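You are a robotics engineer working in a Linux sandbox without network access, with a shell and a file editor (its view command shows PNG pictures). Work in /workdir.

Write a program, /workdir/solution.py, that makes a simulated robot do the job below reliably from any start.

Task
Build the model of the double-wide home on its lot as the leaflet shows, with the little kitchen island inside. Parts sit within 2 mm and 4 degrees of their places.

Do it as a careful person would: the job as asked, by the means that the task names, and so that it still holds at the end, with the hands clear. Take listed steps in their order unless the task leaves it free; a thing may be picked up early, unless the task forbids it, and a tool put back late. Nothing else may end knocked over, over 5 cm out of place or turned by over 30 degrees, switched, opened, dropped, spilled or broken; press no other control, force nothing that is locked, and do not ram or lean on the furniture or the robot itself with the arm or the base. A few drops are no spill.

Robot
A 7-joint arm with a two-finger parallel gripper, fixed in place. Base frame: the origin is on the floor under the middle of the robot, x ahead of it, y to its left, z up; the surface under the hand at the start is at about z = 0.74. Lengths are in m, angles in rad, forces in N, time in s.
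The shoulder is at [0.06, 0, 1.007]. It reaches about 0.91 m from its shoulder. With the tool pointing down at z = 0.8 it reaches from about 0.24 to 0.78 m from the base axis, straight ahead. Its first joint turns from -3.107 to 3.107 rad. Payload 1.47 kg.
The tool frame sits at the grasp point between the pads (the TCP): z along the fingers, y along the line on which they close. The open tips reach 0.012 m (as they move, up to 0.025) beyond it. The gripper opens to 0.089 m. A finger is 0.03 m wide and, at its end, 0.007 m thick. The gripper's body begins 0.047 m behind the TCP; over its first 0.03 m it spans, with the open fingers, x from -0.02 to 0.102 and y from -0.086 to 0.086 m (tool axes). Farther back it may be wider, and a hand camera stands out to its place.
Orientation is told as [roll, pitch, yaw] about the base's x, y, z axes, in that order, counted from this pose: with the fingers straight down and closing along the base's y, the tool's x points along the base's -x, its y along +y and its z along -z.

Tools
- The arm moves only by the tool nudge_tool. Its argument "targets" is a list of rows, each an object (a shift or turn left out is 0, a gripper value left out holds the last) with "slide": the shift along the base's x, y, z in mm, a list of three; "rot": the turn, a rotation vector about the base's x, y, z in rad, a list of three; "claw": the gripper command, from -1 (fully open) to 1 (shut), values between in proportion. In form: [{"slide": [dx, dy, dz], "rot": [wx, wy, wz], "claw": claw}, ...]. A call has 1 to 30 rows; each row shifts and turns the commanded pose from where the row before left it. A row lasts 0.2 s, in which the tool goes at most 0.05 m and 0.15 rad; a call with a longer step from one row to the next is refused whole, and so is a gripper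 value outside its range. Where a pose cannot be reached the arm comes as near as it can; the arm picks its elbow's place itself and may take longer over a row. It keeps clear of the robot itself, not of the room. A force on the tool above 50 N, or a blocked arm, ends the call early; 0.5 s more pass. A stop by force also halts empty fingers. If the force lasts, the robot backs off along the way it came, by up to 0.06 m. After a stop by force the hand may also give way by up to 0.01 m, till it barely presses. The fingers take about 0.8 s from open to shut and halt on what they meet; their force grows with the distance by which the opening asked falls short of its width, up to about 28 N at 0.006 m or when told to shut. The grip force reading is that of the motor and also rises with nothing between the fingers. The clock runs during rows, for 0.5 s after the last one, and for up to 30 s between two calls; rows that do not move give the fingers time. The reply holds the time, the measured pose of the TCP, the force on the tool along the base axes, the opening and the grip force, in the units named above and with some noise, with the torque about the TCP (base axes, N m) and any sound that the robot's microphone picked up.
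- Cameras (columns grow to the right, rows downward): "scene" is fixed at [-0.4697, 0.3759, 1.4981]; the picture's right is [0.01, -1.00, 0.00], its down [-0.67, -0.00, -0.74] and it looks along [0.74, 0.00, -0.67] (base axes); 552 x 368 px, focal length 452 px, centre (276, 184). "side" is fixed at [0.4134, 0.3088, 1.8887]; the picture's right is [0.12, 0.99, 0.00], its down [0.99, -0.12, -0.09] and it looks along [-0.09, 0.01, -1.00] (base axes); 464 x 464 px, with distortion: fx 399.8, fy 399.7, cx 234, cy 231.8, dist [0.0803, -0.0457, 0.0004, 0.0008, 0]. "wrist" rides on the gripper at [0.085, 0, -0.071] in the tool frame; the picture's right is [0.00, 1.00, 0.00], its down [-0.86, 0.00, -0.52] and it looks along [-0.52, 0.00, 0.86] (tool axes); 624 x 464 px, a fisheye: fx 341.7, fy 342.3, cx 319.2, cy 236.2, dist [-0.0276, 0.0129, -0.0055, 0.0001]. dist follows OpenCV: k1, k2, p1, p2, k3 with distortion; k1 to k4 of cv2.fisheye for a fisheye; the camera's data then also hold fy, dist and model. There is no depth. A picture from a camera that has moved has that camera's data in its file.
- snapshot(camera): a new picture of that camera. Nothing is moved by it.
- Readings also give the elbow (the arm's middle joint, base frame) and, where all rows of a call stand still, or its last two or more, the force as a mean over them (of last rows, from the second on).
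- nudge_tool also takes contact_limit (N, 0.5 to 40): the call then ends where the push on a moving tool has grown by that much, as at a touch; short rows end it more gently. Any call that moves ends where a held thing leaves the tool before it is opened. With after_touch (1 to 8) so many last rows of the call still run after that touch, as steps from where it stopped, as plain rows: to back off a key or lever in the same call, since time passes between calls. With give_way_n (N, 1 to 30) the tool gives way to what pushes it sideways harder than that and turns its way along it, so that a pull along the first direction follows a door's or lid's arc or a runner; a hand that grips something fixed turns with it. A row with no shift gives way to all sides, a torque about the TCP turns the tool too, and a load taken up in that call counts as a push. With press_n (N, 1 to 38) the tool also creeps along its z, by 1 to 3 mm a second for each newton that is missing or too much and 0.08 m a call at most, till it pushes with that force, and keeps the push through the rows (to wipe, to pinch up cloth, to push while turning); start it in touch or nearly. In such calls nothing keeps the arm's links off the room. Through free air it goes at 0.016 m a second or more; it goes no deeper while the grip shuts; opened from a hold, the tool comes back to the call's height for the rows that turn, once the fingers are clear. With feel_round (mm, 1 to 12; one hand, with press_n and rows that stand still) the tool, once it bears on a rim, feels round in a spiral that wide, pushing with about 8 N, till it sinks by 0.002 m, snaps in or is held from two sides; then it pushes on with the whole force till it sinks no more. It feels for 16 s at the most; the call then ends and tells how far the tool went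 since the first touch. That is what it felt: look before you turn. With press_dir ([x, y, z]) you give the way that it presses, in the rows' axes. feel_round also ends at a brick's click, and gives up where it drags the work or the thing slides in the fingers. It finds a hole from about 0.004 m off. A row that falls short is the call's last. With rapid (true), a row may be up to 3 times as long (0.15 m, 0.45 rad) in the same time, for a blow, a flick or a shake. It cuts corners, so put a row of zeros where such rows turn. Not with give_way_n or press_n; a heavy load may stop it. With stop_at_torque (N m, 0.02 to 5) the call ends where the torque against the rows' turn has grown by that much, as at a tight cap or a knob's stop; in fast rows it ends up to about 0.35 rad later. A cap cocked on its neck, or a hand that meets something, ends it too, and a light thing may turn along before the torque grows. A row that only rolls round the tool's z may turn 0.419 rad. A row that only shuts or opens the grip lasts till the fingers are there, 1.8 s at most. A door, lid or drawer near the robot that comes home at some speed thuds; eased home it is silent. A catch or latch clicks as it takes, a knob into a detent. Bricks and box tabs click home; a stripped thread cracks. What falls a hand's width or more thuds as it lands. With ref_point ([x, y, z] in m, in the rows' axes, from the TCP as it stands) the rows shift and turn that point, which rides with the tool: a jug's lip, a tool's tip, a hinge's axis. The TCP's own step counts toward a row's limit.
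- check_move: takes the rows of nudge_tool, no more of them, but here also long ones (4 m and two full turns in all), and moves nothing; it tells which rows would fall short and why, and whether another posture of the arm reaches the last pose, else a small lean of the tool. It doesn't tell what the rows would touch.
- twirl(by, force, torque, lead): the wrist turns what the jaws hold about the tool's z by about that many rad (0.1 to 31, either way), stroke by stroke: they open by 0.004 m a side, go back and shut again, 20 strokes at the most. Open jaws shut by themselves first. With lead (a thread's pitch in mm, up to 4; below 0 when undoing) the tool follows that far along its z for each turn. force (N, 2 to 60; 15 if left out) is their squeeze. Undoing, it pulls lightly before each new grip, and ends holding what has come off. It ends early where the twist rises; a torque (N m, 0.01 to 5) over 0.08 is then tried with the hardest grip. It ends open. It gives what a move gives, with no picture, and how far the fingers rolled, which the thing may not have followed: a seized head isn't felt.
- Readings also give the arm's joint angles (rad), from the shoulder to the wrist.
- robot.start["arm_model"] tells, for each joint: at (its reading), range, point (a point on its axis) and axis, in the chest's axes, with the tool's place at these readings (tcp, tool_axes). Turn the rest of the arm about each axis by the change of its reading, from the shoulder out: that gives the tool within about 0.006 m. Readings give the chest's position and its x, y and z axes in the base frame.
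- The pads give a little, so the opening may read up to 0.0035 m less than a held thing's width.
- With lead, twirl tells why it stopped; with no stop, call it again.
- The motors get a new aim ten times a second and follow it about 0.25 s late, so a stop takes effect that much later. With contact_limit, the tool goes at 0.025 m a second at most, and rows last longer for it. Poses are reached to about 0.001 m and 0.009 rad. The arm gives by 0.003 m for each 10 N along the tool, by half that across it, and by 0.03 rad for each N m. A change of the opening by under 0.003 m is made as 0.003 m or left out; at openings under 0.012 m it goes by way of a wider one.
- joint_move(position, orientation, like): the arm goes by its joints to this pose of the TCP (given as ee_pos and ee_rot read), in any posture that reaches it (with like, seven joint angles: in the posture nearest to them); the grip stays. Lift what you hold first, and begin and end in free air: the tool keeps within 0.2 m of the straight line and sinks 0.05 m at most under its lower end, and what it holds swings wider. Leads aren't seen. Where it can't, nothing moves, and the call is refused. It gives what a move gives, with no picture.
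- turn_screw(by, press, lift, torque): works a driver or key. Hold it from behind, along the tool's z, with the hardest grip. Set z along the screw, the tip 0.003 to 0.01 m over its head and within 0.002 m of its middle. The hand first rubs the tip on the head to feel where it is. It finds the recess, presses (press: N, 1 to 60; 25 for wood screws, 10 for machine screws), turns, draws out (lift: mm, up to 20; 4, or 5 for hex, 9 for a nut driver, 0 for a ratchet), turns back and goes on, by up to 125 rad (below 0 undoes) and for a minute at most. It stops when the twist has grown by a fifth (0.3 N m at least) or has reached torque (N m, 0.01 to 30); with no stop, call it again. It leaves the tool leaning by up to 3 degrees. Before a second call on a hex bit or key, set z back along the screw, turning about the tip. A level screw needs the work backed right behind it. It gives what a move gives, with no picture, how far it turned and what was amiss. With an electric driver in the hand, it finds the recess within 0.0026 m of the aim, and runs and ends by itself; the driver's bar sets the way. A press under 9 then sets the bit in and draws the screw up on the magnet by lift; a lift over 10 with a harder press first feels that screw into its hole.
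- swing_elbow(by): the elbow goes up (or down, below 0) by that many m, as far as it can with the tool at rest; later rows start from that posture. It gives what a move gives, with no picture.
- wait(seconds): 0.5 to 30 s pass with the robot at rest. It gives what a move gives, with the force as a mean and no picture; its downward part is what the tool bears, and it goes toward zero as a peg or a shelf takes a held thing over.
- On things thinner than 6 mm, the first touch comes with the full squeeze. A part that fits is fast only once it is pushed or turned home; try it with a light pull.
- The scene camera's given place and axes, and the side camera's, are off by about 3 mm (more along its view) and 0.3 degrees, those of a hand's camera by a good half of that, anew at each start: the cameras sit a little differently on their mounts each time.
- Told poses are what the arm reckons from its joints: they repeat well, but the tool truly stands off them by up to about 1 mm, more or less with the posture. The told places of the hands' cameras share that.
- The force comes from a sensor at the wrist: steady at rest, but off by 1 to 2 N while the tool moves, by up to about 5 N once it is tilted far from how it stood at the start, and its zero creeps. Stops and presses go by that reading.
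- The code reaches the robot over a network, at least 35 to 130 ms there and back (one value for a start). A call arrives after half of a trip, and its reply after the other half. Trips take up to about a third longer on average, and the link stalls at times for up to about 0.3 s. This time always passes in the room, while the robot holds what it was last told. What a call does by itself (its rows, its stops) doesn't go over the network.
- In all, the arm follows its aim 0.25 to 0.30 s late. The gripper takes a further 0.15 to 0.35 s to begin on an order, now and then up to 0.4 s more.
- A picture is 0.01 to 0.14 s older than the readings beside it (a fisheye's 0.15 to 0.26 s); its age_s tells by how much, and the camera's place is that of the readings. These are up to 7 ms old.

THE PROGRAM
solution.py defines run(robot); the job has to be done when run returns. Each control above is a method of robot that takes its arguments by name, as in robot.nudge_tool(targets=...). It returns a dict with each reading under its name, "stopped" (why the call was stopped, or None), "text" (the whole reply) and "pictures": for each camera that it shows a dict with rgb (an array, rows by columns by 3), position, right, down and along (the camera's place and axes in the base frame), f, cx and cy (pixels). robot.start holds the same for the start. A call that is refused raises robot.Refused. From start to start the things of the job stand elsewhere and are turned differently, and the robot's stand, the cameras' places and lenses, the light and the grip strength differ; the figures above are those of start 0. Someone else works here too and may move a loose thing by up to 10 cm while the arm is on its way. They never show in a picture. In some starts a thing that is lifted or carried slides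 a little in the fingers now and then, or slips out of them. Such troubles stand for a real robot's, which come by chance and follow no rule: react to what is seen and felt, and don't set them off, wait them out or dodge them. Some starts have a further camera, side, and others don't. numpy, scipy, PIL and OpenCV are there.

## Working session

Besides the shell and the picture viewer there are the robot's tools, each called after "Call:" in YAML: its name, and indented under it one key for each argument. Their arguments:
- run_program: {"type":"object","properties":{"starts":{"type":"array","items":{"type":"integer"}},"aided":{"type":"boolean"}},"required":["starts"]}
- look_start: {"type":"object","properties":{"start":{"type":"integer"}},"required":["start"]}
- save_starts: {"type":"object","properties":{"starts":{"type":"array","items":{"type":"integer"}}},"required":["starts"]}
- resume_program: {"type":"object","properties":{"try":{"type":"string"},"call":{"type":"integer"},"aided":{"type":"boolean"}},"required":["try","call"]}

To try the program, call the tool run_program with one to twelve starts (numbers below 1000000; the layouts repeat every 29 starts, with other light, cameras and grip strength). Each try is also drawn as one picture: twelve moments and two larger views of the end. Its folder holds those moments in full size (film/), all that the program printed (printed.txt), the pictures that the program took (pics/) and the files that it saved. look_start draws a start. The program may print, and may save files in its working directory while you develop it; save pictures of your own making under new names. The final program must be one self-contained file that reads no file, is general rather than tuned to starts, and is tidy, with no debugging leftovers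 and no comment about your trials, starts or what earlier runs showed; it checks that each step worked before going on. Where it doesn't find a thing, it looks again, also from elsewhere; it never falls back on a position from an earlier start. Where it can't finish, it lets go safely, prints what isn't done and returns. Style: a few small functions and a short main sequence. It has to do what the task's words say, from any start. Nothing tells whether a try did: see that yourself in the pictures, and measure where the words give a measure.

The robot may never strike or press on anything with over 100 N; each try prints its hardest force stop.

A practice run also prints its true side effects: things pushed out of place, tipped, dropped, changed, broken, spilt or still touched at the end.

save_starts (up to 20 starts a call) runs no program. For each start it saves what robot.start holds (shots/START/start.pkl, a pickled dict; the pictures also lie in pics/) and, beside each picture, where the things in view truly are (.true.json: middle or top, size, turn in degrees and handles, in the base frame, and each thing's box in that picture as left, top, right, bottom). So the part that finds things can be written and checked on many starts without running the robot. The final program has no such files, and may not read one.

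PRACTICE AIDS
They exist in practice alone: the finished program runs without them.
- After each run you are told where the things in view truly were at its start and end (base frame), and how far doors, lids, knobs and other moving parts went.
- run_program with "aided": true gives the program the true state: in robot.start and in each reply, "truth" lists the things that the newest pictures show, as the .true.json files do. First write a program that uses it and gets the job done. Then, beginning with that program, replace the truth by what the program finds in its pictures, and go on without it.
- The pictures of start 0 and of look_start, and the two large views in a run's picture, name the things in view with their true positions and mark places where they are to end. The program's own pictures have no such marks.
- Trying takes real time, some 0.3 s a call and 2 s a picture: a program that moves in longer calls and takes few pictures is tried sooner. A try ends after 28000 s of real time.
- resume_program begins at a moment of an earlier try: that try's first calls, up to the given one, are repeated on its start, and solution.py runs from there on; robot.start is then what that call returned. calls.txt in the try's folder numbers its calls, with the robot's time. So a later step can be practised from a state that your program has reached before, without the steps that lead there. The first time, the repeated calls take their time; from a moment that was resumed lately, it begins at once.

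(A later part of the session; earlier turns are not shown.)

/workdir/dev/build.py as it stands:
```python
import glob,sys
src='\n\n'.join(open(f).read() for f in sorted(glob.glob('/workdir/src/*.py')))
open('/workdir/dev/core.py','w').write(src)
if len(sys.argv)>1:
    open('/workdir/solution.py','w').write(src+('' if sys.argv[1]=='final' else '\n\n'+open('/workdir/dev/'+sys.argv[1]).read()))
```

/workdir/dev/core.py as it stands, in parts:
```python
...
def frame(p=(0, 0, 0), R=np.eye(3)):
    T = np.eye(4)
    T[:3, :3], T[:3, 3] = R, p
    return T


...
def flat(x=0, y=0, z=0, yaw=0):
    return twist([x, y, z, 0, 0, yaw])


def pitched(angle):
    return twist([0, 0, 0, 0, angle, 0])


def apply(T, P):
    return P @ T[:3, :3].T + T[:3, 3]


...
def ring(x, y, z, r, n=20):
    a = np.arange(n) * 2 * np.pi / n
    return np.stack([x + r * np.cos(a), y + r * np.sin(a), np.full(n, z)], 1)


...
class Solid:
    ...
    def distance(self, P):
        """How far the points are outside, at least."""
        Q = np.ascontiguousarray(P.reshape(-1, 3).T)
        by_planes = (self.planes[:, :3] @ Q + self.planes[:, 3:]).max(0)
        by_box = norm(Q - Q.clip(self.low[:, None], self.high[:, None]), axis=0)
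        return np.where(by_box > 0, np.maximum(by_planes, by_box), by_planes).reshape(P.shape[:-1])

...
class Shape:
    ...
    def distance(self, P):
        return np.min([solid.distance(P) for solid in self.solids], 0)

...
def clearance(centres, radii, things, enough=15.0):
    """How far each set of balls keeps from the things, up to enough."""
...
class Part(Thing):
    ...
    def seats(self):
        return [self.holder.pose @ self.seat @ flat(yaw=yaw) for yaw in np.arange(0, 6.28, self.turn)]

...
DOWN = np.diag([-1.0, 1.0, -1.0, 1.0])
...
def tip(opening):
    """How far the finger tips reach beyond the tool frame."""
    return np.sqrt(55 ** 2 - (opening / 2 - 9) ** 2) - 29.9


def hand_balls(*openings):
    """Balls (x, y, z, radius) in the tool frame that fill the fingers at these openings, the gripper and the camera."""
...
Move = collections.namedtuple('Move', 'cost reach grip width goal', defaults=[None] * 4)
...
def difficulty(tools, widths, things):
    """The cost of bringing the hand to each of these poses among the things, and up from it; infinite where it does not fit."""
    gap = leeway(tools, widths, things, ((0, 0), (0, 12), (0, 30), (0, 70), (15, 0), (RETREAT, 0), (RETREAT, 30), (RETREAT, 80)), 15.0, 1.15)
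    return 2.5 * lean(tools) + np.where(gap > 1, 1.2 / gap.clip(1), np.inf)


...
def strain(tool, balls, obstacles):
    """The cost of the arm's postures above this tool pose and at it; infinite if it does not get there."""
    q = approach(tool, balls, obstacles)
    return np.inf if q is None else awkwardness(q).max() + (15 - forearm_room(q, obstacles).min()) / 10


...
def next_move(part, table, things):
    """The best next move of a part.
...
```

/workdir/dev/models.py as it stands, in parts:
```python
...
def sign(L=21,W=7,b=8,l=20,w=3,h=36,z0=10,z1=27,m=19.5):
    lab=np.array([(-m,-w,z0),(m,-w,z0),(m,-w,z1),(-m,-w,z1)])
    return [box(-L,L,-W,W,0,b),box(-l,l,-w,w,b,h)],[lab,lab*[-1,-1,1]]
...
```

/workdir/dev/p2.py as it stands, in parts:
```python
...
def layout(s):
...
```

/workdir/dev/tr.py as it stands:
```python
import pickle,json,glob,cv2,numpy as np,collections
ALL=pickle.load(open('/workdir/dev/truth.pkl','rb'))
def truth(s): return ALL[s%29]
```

```bash
cd /workdir; cat src/40_arm.py; cat dev/p2.py dev/par.sh dev/w_log.py dev/chaos_tail.py
```

```text
# ---------------------------------------------------------------- the arm

SHOULDER = np.array([60.0, 0.0, 1007.0])
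LINKS = [(0, 0, 0), (-90, 0, 0), (90, 0, 293), (90, 52.5, 0), (90, 77.5, 342.5), (90, 0, 0), (-90, 76, 247)]
JOINT_LOW = np.array([-3.0, -1.98, -3.0, 0.0, -3.0, -1.6, -3.0])
JOINT_HIGH = np.array([3.0, 2.0, 3.0, 3.11, 3.0, 3.05, 3.0])
DOWN = np.diag([-1.0, 1.0, -1.0, 1.0])
WIDEST = 88.8
MAST = np.array([-100.0, 170.0])
POLE = obstacle(np.eye(4), lathe(*MAST, (TABLE, 62), (1700, 62)))
COLUMN = obstacle(np.eye(4), lathe(*SHOULDER[:2], (TABLE, 72), (1060, 72)))


def about(axis, angle):
    """Rotation matrices about x (0) or z (2), for one angle or many."""
    c, s = np.cos(angle), np.sin(angle)
    o, l = 0 * c, 0 * c + 1
    rows = [l, o, o, o, c, -s, o, s, c] if axis == 0 else [c, -s, o, s, c, o, o, o, l]
    return np.stack(rows, -1).reshape(*np.shape(angle), 3, 3)


def link_frames(q):
    """Origin and axes of each link, the tool last, for one posture or many."""
    p, R, frames = SHOULDER, np.eye(3), []
    for i, (turn, a, d) in enumerate(LINKS):
        p = p + R[..., 0] * a
        R = R @ about(0, np.radians(turn)) @ about(2, np.pi - q[..., i] if i == 3 else q[..., i])
        p = p + R[..., 2] * d
        frames.append((p, R))
    return frames


def tool_at(q):
    return frame(*link_frames(q)[6])


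def postures(tool):
    """Joint angles that give this tool pose, in closed form for many angles of the last joint."""
    q7 = np.tile(np.linspace(-2.99, 2.99, 300), 2)
    square = about(0, np.pi / 2)
    R6 = tool[:3, :3] @ about(2, -q7) @ square
    v = np.einsum('nji,nj->ni', R6, SHOULDER - tool[:3, 3] + 247 * tool[:3, 2] + 76 * R6[:, :, 0])
    upper, fore = np.hypot(52.5, 293), np.hypot(77.5, 342.5)
    with np.errstate(invalid='ignore'):
        q4 = np.arccos((upper ** 2 + fore ** 2 - (v * v).sum(1)) / (2 * upper * fore))
        q4 -= np.arctan2(52.5, 293) + np.arctan2(77.5, 342.5)
        v5 = (about(2, -q4) @ [-52.5, -293, 0] - [77.5, -342.5, 0]) @ square
        q6 = np.arcsin(v5[:, 2] / np.hypot(v[:, 0], v[:, 1]))
    q6 = np.r_[q6[:300], np.pi - q6[300:]] - np.arctan2(v[:, 1], v[:, 0])
    R56 = square @ about(2, q6)
    u = np.einsum('nij,nj->ni', R56, v)
    q5 = np.arctan2(v5[:, 1], v5[:, 0]) - np.arctan2(u[:, 1], u[:, 0])
    R3 = R6 @ np.swapaxes(square @ about(2, q4) @ square @ about(2, q5) @ R56, 1, 2)
    q1, q3 = np.arctan2(R3[:, 1, 2], R3[:, 0, 2]), np.arctan2(R3[:, 2, 1], -R3[:, 2, 0])
    q2 = np.arccos(np.clip(R3[:, 2, 2], -1, 1))
    q = np.vstack([np.stack([q1 + k * np.pi, q2 * (1 - 2 * k), q3 + k * np.pi, np.pi - q4, q5, q6, q7], 1) for k in (0, 1)])
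    q = (q + np.pi) % (2 * np.pi) - np.pi
    return q[((q > JOINT_LOW) & (q < JOINT_HIGH)).all(1)]


def awkwardness(q):
    """Zero for an arm that lies in one upright plane, with its joints far from their ends and its elbow off the mast."""
    from_mast = norm(link_frames(q)[3][0][..., :2] - MAST, axis=-1)
    near_ends = np.maximum(abs(q[..., 3:] - [1.65, 0, 0.75, 0]) - [1.25, 1.4, 1.85, 2.85], 0) @ [3, 2, 2, 2]
    return abs(q[..., 2]) + 0.4 * abs(q[..., 4]) + near_ends + 0.03 * np.maximum(175 - from_mast, 0)


def tip(opening):
    """How far the finger tips reach beyond the tool frame."""
    return np.sqrt(55 ** 2 - (opening / 2 - 9) ** 2) - 29.9


def hand_balls(*openings):
    """Balls (x, y, z, radius) in the tool frame that fill the fingers at these openings, the gripper and the camera."""
    side = [(0, 24, -102, 34), (0, 12, -135, 40)]
    for opening in openings:
        half, end = opening / 2, tip(opening)
        side += [(x, half + r, end - up, r) for up, r in ((3, 3.5), (9, 4.4), (17, 5.2), (26, 6.2), (36, 7.2))
                 for x in np.linspace(r - 15.5, 15.5 - r, 5)]
        side += [(x, half + 12, end - 48, 12) for x in (-7, 7)] + [(0, half + 17, end - 66, 19), (0, half + 29, end - 64, 13)]
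    middle = [(88, 0, -76, 20), (55, 0, -92, 16), (-44, 0, -108, 28), (0, 0, -180, 45), (0, 0, -240, 55)]
    return np.vstack([side, np.array(side) * [1, -1, 1, 1], middle])


def hand_shape(opening):
    """What may hide things from the wrist camera, in the tool frame."""
    y, z = opening / 2, tip(opening)
    solids = [box(-38, 38, -52, 52, -150, -62)]
    for side in (1, -1):
        solids.append(bar(-16, 16, (y + 3, z), (y + 8, z), (y + 3, z - 42), (y + 20, z - 42)) * [1, side, 1])
        solids.append(bar(-19, 19, (y + 3, z - 36), (y + 20, z - 36), (y + 36, z - 58), (y + 30, z - 72),
                          (10, -90), (10, -70)) * [1, side, 1])
    return [Solid(corners) for corners in solids]


def forearm_room(q, obstacles):
    """How far the forearm keeps from the obstacles in each posture."""
    frames = link_frames(q)
    (elbow, _), (wrist, _) = frames[3], frames[5]
    return clearance(elbow[:, None] + (wrist - elbow)[:, None] * np.linspace(0, 1, 6)[:, None], 72, obstacles)


def room(q, balls, obstacles):
    """For each posture, how far the forearm and these balls at the tool keep from the robot's stand and from each obstacle."""
    p, R = link_frames(q)[6]
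    hand, radii = p[:, None] + balls[:, :3] @ np.swapaxes(R, 1, 2), balls[:, 3]
    gaps = [np.minimum(clearance(hand, radii, [one]), forearm_room(q, [one])) for one in (POLE, *obstacles)]
    return np.stack([clearance(hand, radii, [COLUMN]), *gaps], 1)


def posture(tool, obstacles, like=None):
    """The handiest posture for a tool pose that has room and is near to like; None if there is none."""
    q = postures(tool)
    cost = awkwardness(q) + (0 if like is None else 2 * np.maximum(abs(q - like).max(1, initial=0) - 0.7, 0))
    q, cost = q[cost < 3], cost[cost < 3]
    gap = forearm_room(q, [POLE, *obstacles])
    return q[np.where(gap > 5, cost - gap / 50, np.inf).argmin()] if (gap > 5).any() else None


def between(a, b, step):
    """Postures from a to b such that no part of the arm goes much more than step from one to the next."""
    n = int(abs(b - a) @ [600, 600, 400, 400, 250, 250, 130] / step) + 2
    return a + (b - a) * np.linspace(0, 1, n)[:, None]


def route(start, goal, balls, obstacles):
    """The lowest chain of postures from start to goal whose straight links keep clear, or None.

    Only near its ends may it be as close to an obstacle as they are.
    """
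    stops, ways = [start, goal], [(0, 0), (70, 0), (150, 0), (250, 0), (70, 70), (70, -70), (130, 130), (130, -130)]
    for q, up, (back, aside) in itertools.product((start, goal), (0, 30, 70, 140, 260), ways):
        x, y = unit(SHOULDER[:2] - tool_at(q)[:2, 3])
        stops.append(posture(flat(x * back - y * aside, y * back + x * aside, up) @ tool_at(q), obstacles, q) if up or back else None)
    stops = np.array([q for q in stops if q is not None])
    places, ends = link_frames(stops)[6][0], room(stops[:2], balls, obstacles)

    def is_clear(q):
        away = norm(link_frames(q)[6][0][:, None] - places[:2], axis=2)
        return (room(q, balls, obstacles) >= (ends - 1 + away[..., None] / 25).min(1).clip(max=12)).all(1)

    queue, done, free = [(0.0, 0.0, [0])], set(), np.flatnonzero(is_clear(stops))
    while queue:
        _, cost, path = heapq.heappop(queue)
        here = path[-1]
        if here in done or len(path) > 1 and not is_clear(between(*stops[path[-2:]], 12)).all():
            continue
        if here == 1:
            return stops[path]
        done.add(here)
        for k in free:
            more = cost + 40 + norm(places[k] - places[here]) + 2 * abs(places[k, 2] - places[here, 2])
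            heapq.heappush(queue, (more + norm(places[k] - places[1]), more, path + [k]))
    return None


class Arm:
    """The robot's controls in mm and poses, with the latest readings and the pose that the tool is aimed at."""

    def __init__(self, robot):
        self.robot, self.aim, self.width = robot, None, 0.0
        self.note(robot.start)

    def note(self, reply):
        """Takes in the readings. The width is that of what the fingers are meant to hold."""
        turn = Rotation.from_euler('xyz', reply['ee_rot']).as_matrix()
        self.tool = frame(1000 * np.array(reply['ee_pos']), turn) @ DOWN
        self.q = np.array(reply['joint angles'])
        self.opening = 1000 * reply['opening']
        self.stopped = reply.get('stopped')
        if self.aim is None or self.stopped or norm((self.aim - self.tool)[:3, 3]) > 5:
            self.aim = self.tool
        if self.width and (self.opening < self.width / 2 or 'left the tool' in (self.stopped or '')):
            self.width = 0.0
            raise Slipped('it slipped out of the fingers')

    def swing(self, q):
        """Goes straight by the joints to this posture, in shorter steps where a long one is refused."""
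        tool, span, reply = tool_at(q), abs(q - self.q).max(), None
        angles = Rotation.from_matrix((tool @ DOWN)[:3, :3]).as_euler('xyz')
        if span < 1.5:
            with contextlib.suppress(self.robot.Refused):
                reply = self.robot.joint_move(position=(tool[:3, 3] / 1000).tolist(), orientation=angles.tolist(), like=q.tolist())
        if reply is None and span > 0.3:
            self.swing((self.q + q) / 2)
            return self.swing(q)
        if reply is None:
            raise Failed('the arm refuses the move')
        self.aim = tool
        self.note(reply)
        if self.stopped or norm((tool - self.tool)[:3, 3]) > 15 or abs(q - self.q)[3:].max() > 0.6:
            raise Failed('the arm did not get there')

    def slide(self, goal, step=25.0, **limits):
        """Goes straight to this tool pose, by rows of at most step."""
        shift = goal[:3, 3] - self.aim[:3, 3]
        turn = Rotation.from_matrix(goal[:3, :3] @ self.aim[:3, :3].T).as_rotvec()
        n = int(np.clip(np.ceil(max(norm(shift) / step, norm(turn) / 0.1)), 1, 30))
        self.aim = goal
        self.note(self.robot.nudge_tool(targets=[{'slide': (shift / n).tolist(), 'rot': (turn / n).tolist()}] * n, **limits))

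    def press(self, force, **search):
        """Bears straight down with this force."""
        self.note(self.robot.nudge_tool(targets=[{}] * 5, press_n=force, press_dir=[0, 0, -1], **search))
        self.aim = self.tool

    def rise(self, height, step=25.0):
        self.slide(flat(z=height) @ self.aim, step)

    def open(self, opening):
        self.width = 0.0
        self.note(self.robot.nudge_tool(targets=[{'claw': float(np.clip(1 - 2 * opening / WIDEST, -1, 1))}]))

    def picture(self):
        """The mean of as many of the wrist camera's pictures as it takes to quiet their grain."""
        self.note(self.robot.wait(seconds=0.5))
        images = []
        for _ in range(6):
            shot = self.robot.snapshot(camera='wrist')['pictures']['wrist']
            images.append(shot['rgb'])
            mean = np.mean(images, 0, np.float32)
            if graininess(mean) < 3.6:
                break
        return {**shot, 'rgb': mean}
from data import *
from tr import truth
import core
def desk(s):
    w=[t for t in truth(s) if t['name']=='wide window']
    if not w: return None
    c=1000*np.array(w[0]['centre']); yaw=-np.pi/4 if abs(c[1])>300 else -np.pi/2
    return flat(*c[:2],TABLE,yaw)@flat(y=-71.5)
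def layout(s):
    T=[t for t in truth(s) if t['name'] in SHAPES]; by=lambda n:[tp(t) for t in T if t['name']==n]
    lot=Thing('lot',SHAPES['model lot'],by('model lot')[0]); L=by('model leaflet')
    if not L: print(s,'no leaflet'); L=[lot.pose@flat(0,195)]
    L=L[0]; D=desk(s); D=L@flat(y=46.5) if D is None else D
    fixed=[obstacle(L,bar(-210,210,(-47,0),(47,0),(3,300),(8,300))),Thing('rim',rim_shape(),D@flat(y=2.3)),obstacle(D@flat(y=2.3),box(-2000,2000,63,500,0,1000),box(-2000,2000,47,500,0,68))]
    parts=kit(lot)
    for p in parts:
        c=by(NAME.get(p.name,p.name)); p.pose=c[-1 if p.name=='front chassis' else 0] if c else p.seats()[0]
    return lot,L,fixed,parts
def chain(p,table,th):
    line=''; t0=time.time()
    for step in range(7):
        m=next_move(p,table,th)
        if m.cost>7:
            d=plan_drag(p,th); stuck=m.goal is None and d.goal is None; done=False
            loose=[o for o in th if isinstance(o,Part) and not o.seated()]; gaps={o:o.shape.distance(apply(inv(o.pose),p.centre())) for o in loose}
            for o in sorted((o for o in loose if gaps[o]<(130 if stuck else 50)),key=gaps.get):
                a=move_aside(o,table,th+[p])
                if a.cost<m.cost: line+=' c%.1f ASIDE(%s c%.1f)'%(m.cost,o.name,a.cost); o.pose=a.goal; done=True; break
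            if done: continue
            if d.goal is not None:
                line+=' c%.1f DRAG(c%.1f l%.0f %s)'%(m.cost,d.cost,np.degrees(lean(p.pose@d.reach)),(inv(table)@(d.goal-p.pose))[:2,3].round()); p.pose=(d.goal+p.pose)/2; continue
        if m.goal is None: line+=' NONE'; break
        roll=np.degrees(untwist(m.reach@inv(m.grip))[3:]); seat=p.at(m.goal).seated()
        line+=' c%.1f w%.0f l%.0f/%.0f%s>'%(m.cost,m.width,np.degrees(lean(p.pose@m.reach)),np.degrees(lean(m.goal@m.grip)),' ROLL%s'%roll.round() if norm(roll)>.1 else '')+('seat' if seat else '(%.1f %.1f %.1f)'%tuple(m.goal[2,:3].round(1)+0)); p.pose=m.goal
        if seat: break
    return line+' %.0fs'%(time.time()-t0)
if __name__=='__main__':
  for s in map(int,sys.argv[1:]):
    lot,L,fixed,parts=layout(s); table=L@flat(x=(inv(L)@lot.pose)[0,3])
    for p in parts:
        oth=[u for u in parts if u is not p]; th=[lot]+fixed+oth
        X=inv(L)@p.pose; head='x %d %s at(%.0f,%.0f,%.0f) r%.0f'%(s,p.name,X[0,3],X[1,3],np.degrees(heading(X)),norm(p.pose[:2,3]-SHOULDER[:2]))
        line=chain(p,table,th)
        if line.count('>')!=1 or 'NONE' in line or 'DRAG' in line or 'ASIDE' in line or 'ROLL' in line or float(line.split()[0][1:])>4.5: print(head,line,flush=True)
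        p.pose=p.seats()[0]
#!/bin/bash
# par.sh script items...
export OMP_NUM_THREADS=1 OPENBLAS_NUM_THREADS=1; s=$1; shift; a=(); b=(); i=0; for x in "$@"; do if ((i++%2)); then b+=($x); else a+=($x); fi; done
python3 $s ${a[@]} >/tmp/a.txt 2>&1 & python3 $s ${b[@]} >/tmp/b.txt 2>&1; wait; cat /tmp/a.txt /tmp/b.txt | sort -k2,2n
# ---- development logging wrapper
import pickle as _pk, time as _tm, sys as _sys
np.set_printoptions(precision=2,suppress=True,linewidth=170)
_NAME={'back chassis':'model chassis','front chassis':'model chassis','grey section':'grey model section','cream section':'cream model section','island':'model island','porch':'model porch','stairway':'model stairway','canopy':'porch canopy','sign':'yard sign','tree':'model tree','lot':'model lot','leaflet':'model leaflet'}
_G=dict(n=0,t=0,site=None,truth=None,reply=None,pic=-1)
_out=open('trace.txt','w')
def _by(k=2): return _sys._getframe(k).f_code.co_name
def _p(*a): print(f"[{_G['n']} t{_G['t']:.0f} c{_tm.process_time():.0f}]",*a,file=_out,flush=True)
class _Robot:
    def __init__(s,r): s.r=r; s.start=r.start; s.Refused=r.Refused
    def __getattr__(s,k):
        f=getattr(s.r,k)
        def g(**kw):
            try: r=f(**kw)
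            except s.r.Refused as e: _p('REFUSED',k,str(e)[:200]); raise
            _G['n']+=1; _G['t']=r.get('time',_G['t']); _G['reply']=r
            if r.get('truth'): _G['truth']=r['truth']
            if k=='nudge_tool':
                rows=kw['targets']; sh=np.sum([x.get('slide',[0,0,0]) for x in rows],0)
                if r['stopped'] or 'claw' in rows[0] or 'feel_round' in kw or _by(4)=='drag': _p('   nudge',sh,np.round(rows[0].get('claw',0),2),'->',1000*np.array(r['ee_pos']),'F',np.array(r['wrist_force']),'op',round(1000*r['opening'],1),(r['stopped'] or '').replace('; the commanded pose is now the measured one',''),*[l[32:] for l in r['text'].split('\n') if l.startswith('the tool went')])
            elif r.get('stopped'): _p('  ',k,r['stopped'])
            t=r.get('text','')
            for line in t.split('\n'):
                if any(w in line.lower() for w in('sound','heard','thud','click','microphone')): _p('   ',line[:150])
            return r
        return g
def _terr(th):
    c=[t for t in _G['truth'] or [] if t['name']==_NAME.get(th.name,th.name)]
    if not c or th.pose is None: return ''
    mid=apply(th.pose,(th.shape.low+th.shape.high)/2); t=min(c,key=lambda t:norm(1000*np.array(t['centre'])-mid))
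    per=np.degrees(th.turn); return f"truth-est {(1000*np.array(t['centre'])-mid).round(1)} yaw {(t['yaw']-np.degrees(heading(th.pose))+per/2)%per-per/2:.1f} tilt {t['tilt']}/{np.degrees(np.arccos(th.pose[2,2].clip(-1,1))):.0f}"
_look=Site.look
def look(self):
    p=_look(self); _G['pic']+=1; _G['site']=self
    _pk.dump(dict(cam={**_G['reply']['pictures']['wrist'],'rgb':p.image.astype(np.float16)},tool=p.tool,opening=self.arm.opening,q=self.arm.q,correction=self.correction,white=p.white,truth=_G['truth'],poses={t.name:t.pose for t in self.things()},built=[t.name for t in self.built()],held=self.arm.width and self.held.name,grip=self.grip,table=self.table,by=_by()),open(f"look{_G['pic']:03d}.pkl",'wb'))
    x=''
    if self.arm.width and _G['truth']:
        th=self.held; c=[t for t in _G['truth'] if t['name']==_NAME.get(th.name,th.name)]
        if c:
            mid=apply(th.pose,(th.shape.low+th.shape.high)/2); t=min(c,key=lambda t:norm(1000*np.array(t['centre'])-mid)); x=f"INHAND {(apply(inv(p.tool),1000*np.array(t['centre']))-apply(inv(_G['grip0']),(th.shape.low+th.shape.high)/2)).round(1)} tilt {t['tilt']}"
    _p(f"look {_G['pic']}",_by(),x); return p
Site.look=look
_fit=fit
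def fit(things,pictures,slack,others,pivot):
    r=_fit(things,pictures,slack,others,pivot); by=_by()
    if by not in('judge',):
        d=untwist(inv(pivot)@r[1]@pivot); _p(f'   fit:{by} {things[0].name}+{len(things)-1} {r[0]:.2f} sh{pictures[0].share(things[0],others):.2f}',d[:3].round(1),(1000*d[3:]).round(),_terr(things[0].at(r[1]@things[0].pose)))
    return r
_best=best_sighting
def best_sighting(site,part,*a):
    r=_best(site,part,*a); _p(f'   SIGHT {part.name} {r[0]:.2f}',_terr(part.at(r[1]))); return r
_identify=identify
def identify(things,*a,**k):
    r=_identify(things,*a,**k)
    for t in things: _p('   identify',t.name,'-' if t.pose is None else t.pose[:3,3].round(),_terr(t))
    return r
_plan=plan
def plan(part,*a,**k):
    r=_plan(part,*a,**k)
    if _by()=='next_move': _p('PLAN',part.name,f'{r.cost:.1f}','' if r.grip is None else f'w{r.width} at {r.grip[:3,3].round(1)} lean {np.degrees(lean(part.pose@r.reach)):.0f}/{np.degrees(lean(r.goal@r.grip)):.0f} skew {np.degrees(untwist(r.reach@inv(r.grip))[3:]).round()} head {np.degrees(heading(r.grip)):.0f} to {r.goal[2,:3].round(1)} {r.goal[:3,3].round()}')
    return r
_cal=calibrate
def calibrate(*a): X=_cal(*a); v=untwist(X); _p('CALIB',v[:3],1000*v[3:]); return X
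_init=Failed.__init__
def _finit(self,*a): _init(self,*a); _p('FAILED',*a)
Failed.__init__=_finit
_slide=Arm.slide
def slide(self,goal,*a,**k):
    if _by()=='insert' and 'contact_limit' in k: _G['home']=goal[2,3]+2
    _slide(self,goal,*a,**k)
_press=Arm.press
def press(self,f,**k): a=self.tool[:3,3]; _press(self,f,**k); _p(f'   PRESS {f} {k} from {a[2]-_G["home"]:.1f} to {self.tool[2,3]-_G["home"]:.1f}',(self.tool[:3,3]-a)[:2].round(1))
Arm.press=press
Arm.slide=slide
_pick=pick
def pick(site,*a):
    try: _pick(site,*a); _p('PICKED miss',untwist(inv(a[1].grip)@site.grip)[:3].round(1),'op',site.arm.width-a[1].width)
    finally: _G['grip0']=site.grip
_take=take_stock
def take_stock(site,spot):
    _p('STOCK'); _take(site,spot); _p('STOCKED',[p.name for p in site.to_do()][:1],'missing',[p.name for p in site.parts if p.pose is None])
_run=run
def run(robot):
    _run(_Robot(robot)); _p('END')
_swing=Arm.swing
def swing(self,q):
    a=self.q
    try: _swing(self,q)
    finally:
        if norm(link_frames(q)[3][0]-link_frames(self.q)[3][0])>25: _p('   SWING off',a,q,self.q)
Arm.swing=swing
_pd=plan_drag
def plan_drag(part,things):
    r=_pd(part,things)
    if r.goal is not None: _p('DRAG',f'c{r.cost:.1f} lean {np.degrees(lean(part.pose@r.reach)):.0f}',(inv(_G['site'].table)@part.pose)[:2,3].round(1),(inv(_G['site'].table)@(r.goal-part.pose))[:2,3].round(1))
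    return r
_R=np.random.default_rng(int(_tm.time()))
_CHAOS=0.7
class _Rec(Exception): pass
def _drop(site,tool):
    arm=site.arm; site.climb(); q0=arm.q; path=[q0]; real=arm.swing
    def fake(q): path.append(q); arm.q=q
    arm.swing=fake
    try: site.go_above(tool)
    finally: del arm.swing; arm.q=q0
    segs=[between(a,b,6) for a,b in zip(path,path[1:])]; qs=np.vstack(segs); P=link_frames(qs)[6][0]; s=np.r_[0,np.cumsum(norm(np.diff(P,axis=0),axis=1))]
    k=int(np.searchsorted(s,_R.uniform(0,max(s[-1]-30,1)))); k=min(k,len(qs)-2); n=0
    for seg in segs:
        if n+len(seg)<=k+1: arm.swing(seg[-1]); n+=len(seg)
        else: break
    f=(k-n)/len(seg); d=unit(P[min(k+8,n+len(seg)-1)]-P[k])
    if k-n>2: arm.swing(qs[k])
    v=_R.uniform(15,45)*max(np.sin(np.pi*f),.1); w=arm.width; arm.width=0.0; arm.aim=None
    arm.note(arm.robot.nudge_tool(targets=[{'slide':(v*d).tolist(),'claw':float(1-2*(w+8)/WIDEST)}]*2))
    _p('CHAOS',site.held.name,f'at {s[k]:.0f} of {s[-1]:.0f} v {5*v:.0f} lot-frame',apply(inv(site.lot.pose),arm.tool[:3,3]).round()); raise Slipped('chaos')
_insert=insert
def insert(site,part,which):
    if not hasattr(part,'dropped'):
        part.dropped=True
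        if _R.uniform()<_CHAOS: _drop(site,part.seats()[which]@site.grip)
    _insert(site,part,which)
```

```bash
cd /workdir/dev; export OMP_NUM_THREADS=1 OPENBLAS_NUM_THREADS=1; python3 build.py w_log.py; cat > p6.py <<'EOF'
from p2 import *
np.set_printoptions(precision=1,suppress=True,linewidth=170)
for s in map(int,sys.argv[1:]):
    lot,L,fixed,parts=layout(s); table=L@flat(x=(inv(L)@lot.pose)[0,3])
    for p in parts:
        oth=[u for u in parts if u is not p]; th=[lot]+fixed+oth
        if p.name in('island','stairway','porch'):
            m=next_move(p,table,th); print(s,p.name,m.cost,(inv(L)@p.pose)[:2,3])
            if m.cost>7:
                part=p; things=th; corners=apply(part.pose, part.shape.corners)
                top, best = corners[corners[:, 2] > corners[:, 2].max() - 1].mean(0), Move(np.inf)
                strokes, P = ring(0, 0, 0, 30, 24), apply(part.pose, part.shape.points)
                gaps = np.array([clearance(P + share * strokes[:, None], 0, things, 40.0) for share in (0, 0.25, 0.5, 1)])
                k = gaps.sum(0).argmax(); print(gaps,k,strokes[k],top)
                print(part.shape.distance(apply(inv(part.pose), ring(*top - [0, 0, 1.5], 3))).max())
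                tools = np.array([flat(*top + [0, 0, 3], yaw) @ pitched(pitch) @ DOWN @ flat(x=15 * np.sign(pitch), z=-tip(0))
                      for yaw in np.arange(24) * np.pi / 12 for pitch in np.arange(-4, 5) * 0.17])
                costs = sum(difficulty(frame(share * strokes[k]) @ tools, np.zeros(len(tools)), things) for share in (0, 0.5, 1))
                print(costs.reshape(24,9))
                for t,c in zip(tools,costs):
                    if c<np.inf: print(c,[strain(sh@t,hand_balls(0),things) for sh in (np.eye(4), frame(strokes[k]))])
        p.pose=p.seats()[0]
EOF
python3 p6.py 5 22 | head -120
```

```text
5 island 10.024020461535239 [-240.4   28.3]
[[  2.7   2.7   2.7   2.7   2.7   2.7   2.7   2.7   2.7   2.7   2.7   2.7   2.7   2.7   2.7   2.7   2.7   2.7   2.7   2.7   2.7   2.7   2.7   2.7]
 [ -1.4  -2.4  -2.6  -2.9  -2.6  -2.4  -1.4  -0.5   0.9   2.7   4.6   6.4   8.    9.2   9.9  10.2   9.9   9.2   8.    6.4   4.6   2.7   0.9  -0.5]
 [ -4.7  -3.3  -4.2  -4.7  -4.2  -3.3  -4.7  -2.9  -0.5   2.7   6.6  10.2  13.3  15.7  17.2  17.2  13.3   9.7   6.6   4.2   2.7   2.2  -0.5  -2.9]
 [ -4.    0.    0.    0.    0.    0.    0.   -4.7  -3.1   2.7  10.5  12.   13.8  17.6  23.   17.2   9.5   2.2  -4.   -8.8 -11.8 -12.6 -11.8  -8.8]] 14 [-26. -15.   0.] [307. 636. 753.]
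0.0
[[5.5 4.4 inf inf inf inf inf inf inf]
 [inf inf inf inf inf inf inf inf inf]
 [inf inf inf inf inf inf inf inf inf]
 [inf inf inf inf inf inf inf inf inf]
 [inf inf inf inf inf inf inf inf inf]
 [inf inf inf inf inf inf inf inf inf]
 [inf inf inf inf inf inf inf inf inf]
 [inf inf inf inf inf inf inf inf inf]
 [inf inf inf inf inf inf inf inf inf]
 [inf inf inf inf inf inf inf inf inf]
 [inf inf inf inf inf inf inf inf inf]
 [inf inf inf inf inf inf inf inf inf]
 [inf inf inf inf inf inf inf inf inf]
 [inf inf inf inf inf inf inf inf inf]
 [inf inf inf inf inf inf inf inf inf]
 [inf inf inf inf inf inf inf inf inf]
 [inf inf inf inf inf inf inf inf inf]
 [inf inf inf inf inf inf inf inf inf]
 [inf inf inf inf inf inf inf inf inf]
 [inf inf inf inf inf inf inf inf inf]
 [inf inf inf inf inf inf inf inf inf]
 [5.5 4.4 inf inf inf inf inf inf inf]
 [5.5 4.6 inf inf inf inf inf inf inf]
 [5.6 4.6 inf inf inf inf inf inf inf]]
5.479633459814022 [np.float64(0.35766438390383054), np.float64(0.3515046660671556)]
4.373686351568198 [np.float64(0.2734438148301015), np.float64(0.2891781657706797)]
5.466681730417298 [inf, inf]
4.3791463147443075 [inf, inf]
5.544364715634991 [inf, np.float64(0.2711206724270193)]
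4.595378572342669 [np.float64(0.2269612946002484), np.float64(0.2120150951788828)]
5.550957661780446 [np.float64(0.32126084333249383), np.float64(0.30214563621807083)]
4.556293255847597 [np.float64(0.2300227221684038), np.float64(0.23955195969156018)]
5 porch 2.140462704912776 [-303.3  -31.8]
5 stairway 4.026971352061963 [-430.6  -21.9]
22 island 10.317658454057687 [-259.5   34.6]
[[ 6.7  6.7  6.7  6.7  6.7  6.7  6.7  6.7  6.7  6.7  6.7  6.7  6.7  6.7  6.7  6.7  6.7  6.7  6.7  6.7  6.7  6.7  6.7  6.7]
 [ 1.4  0.2 -0.3 -0.5 -0.3  0.2  1.4  3.   4.8  6.7  8.6 10.5 12.  13.2 13.9 14.2 13.9 13.2 12.  10.5  8.6  6.7  4.8  3. ]
 [-2.4 -3.8 -4.7 -4.7 -4.7 -3.8 -2.4 -0.5  2.8  6.7 10.6 14.2 11.9  9.5  8.1  7.7  8.4 10.  12.6 14.2 10.6  6.7  2.8 -0.5]
 [-1.6 -4.6 -4.7 -3.9 -4.7 -4.6 -1.6 -4.7 -0.5  6.7 14.4  7.2  1.1 -3.6 -5.9 -5.6 -4.5 -2.4  2.6  5.3  2.3  1.2 -0.5 -4.7]] 10 [-26.  15.   0.] [263. 689. 753.]
0.0
[[5.4 4.2 2.9 inf inf inf inf inf inf]
 [5.4 4.2 3.1 inf inf inf inf inf inf]
 [5.5 inf inf inf inf inf inf inf inf]
 [inf inf inf inf inf inf inf inf inf]
 [inf inf inf inf inf inf inf inf inf]
 [inf inf inf inf inf inf inf inf inf]
 [inf inf inf inf inf inf inf inf inf]
 [inf inf inf inf inf inf inf inf inf]
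 [inf inf inf inf inf inf inf inf inf]
 [inf inf inf inf inf inf inf inf 5.5]
 [inf inf inf inf inf inf inf inf 5.4]
 [inf inf inf inf inf 1.9 3.  4.5 5.4]
 [inf inf inf inf inf inf 2.9 4.2 5.4]
 [inf inf inf inf inf inf inf 4.2 5.4]
 [inf inf inf inf inf inf inf inf 5.5]
 [inf inf inf inf inf inf inf inf inf]
 [inf inf inf inf inf inf inf inf inf]
 [inf inf inf inf inf inf inf inf inf]
 [inf inf inf inf inf inf inf inf inf]
 [inf inf inf inf inf inf inf inf inf]
 [inf inf inf inf inf inf inf inf inf]
 [5.5 4.2 3.  inf inf inf inf inf inf]
 [5.4 4.2 3.  inf inf inf inf inf inf]
 [5.4 4.2 2.9 inf inf inf inf inf inf]]
5.421936675417285 [np.float64(0.3232918751615424), np.float64(0.3098641603651056)]
4.1638149434878216 [np.float64(0.2554520454397381), np.float64(0.2521726634609077)]
2.9451999479672892 [np.float64(1.3153888618515392), np.float64(0.17099029140102456)]
5.401458812048487 [np.float64(0.3707405015555651), np.float64(0.36049664023470823)]
4.154114542060648 [np.float64(0.27080187019026347), np.float64(0.25342980581468383)]
3.118852877414616 [np.float64(0.7545623733107807), np.float64(0.16136544704002703)]
5.521582030127655 [np.float64(0.42294253312446406), np.float64(0.4065399043845382)]
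5.4544248222305605 [inf, inf]
5.449130586362321 [inf, inf]
1.8593296207577679 [inf, inf]
3.015394580470034 [inf, inf]
4.549112263143006 [inf, inf]
5.436059278043972 [inf, inf]
2.9451999479672892 [np.float64(1.3115663978450525), np.float64(0.16619409131968974)]
4.167252318649055 [np.float64(0.24882057886128442), np.float64(0.24736936436506982)]
5.421936675417285 [np.float64(0.32120571389622177), np.float64(0.3136763347021622)]
4.154114542060648 [np.float64(0.27306759662168867), np.float64(0.248533933424406)]
5.401458812048487 [np.float64(0.3738655683988646), np.float64(0.3534803618601883)]
5.521582030127657 [np.float64(0.4259128237217984), np.float64(0.40011769998561475)]
5.4544248222305605 [inf, inf]
4.181857126186381 [inf, inf]
2.9810436476981197 [inf, inf]
5.449130586362321 [inf, inf]
4.175094298527239 [inf, inf]
2.9674125386192425 [inf, inf]
5.436059278043972 [inf, inf]
4.17346032358268 [inf, inf]
2.940989610814686 [inf, inf]
22 porch 3.192801665660467 [-270.8  -14.8]
22 stairway 2.6395751725419627 [-335.9  -21.9]
```

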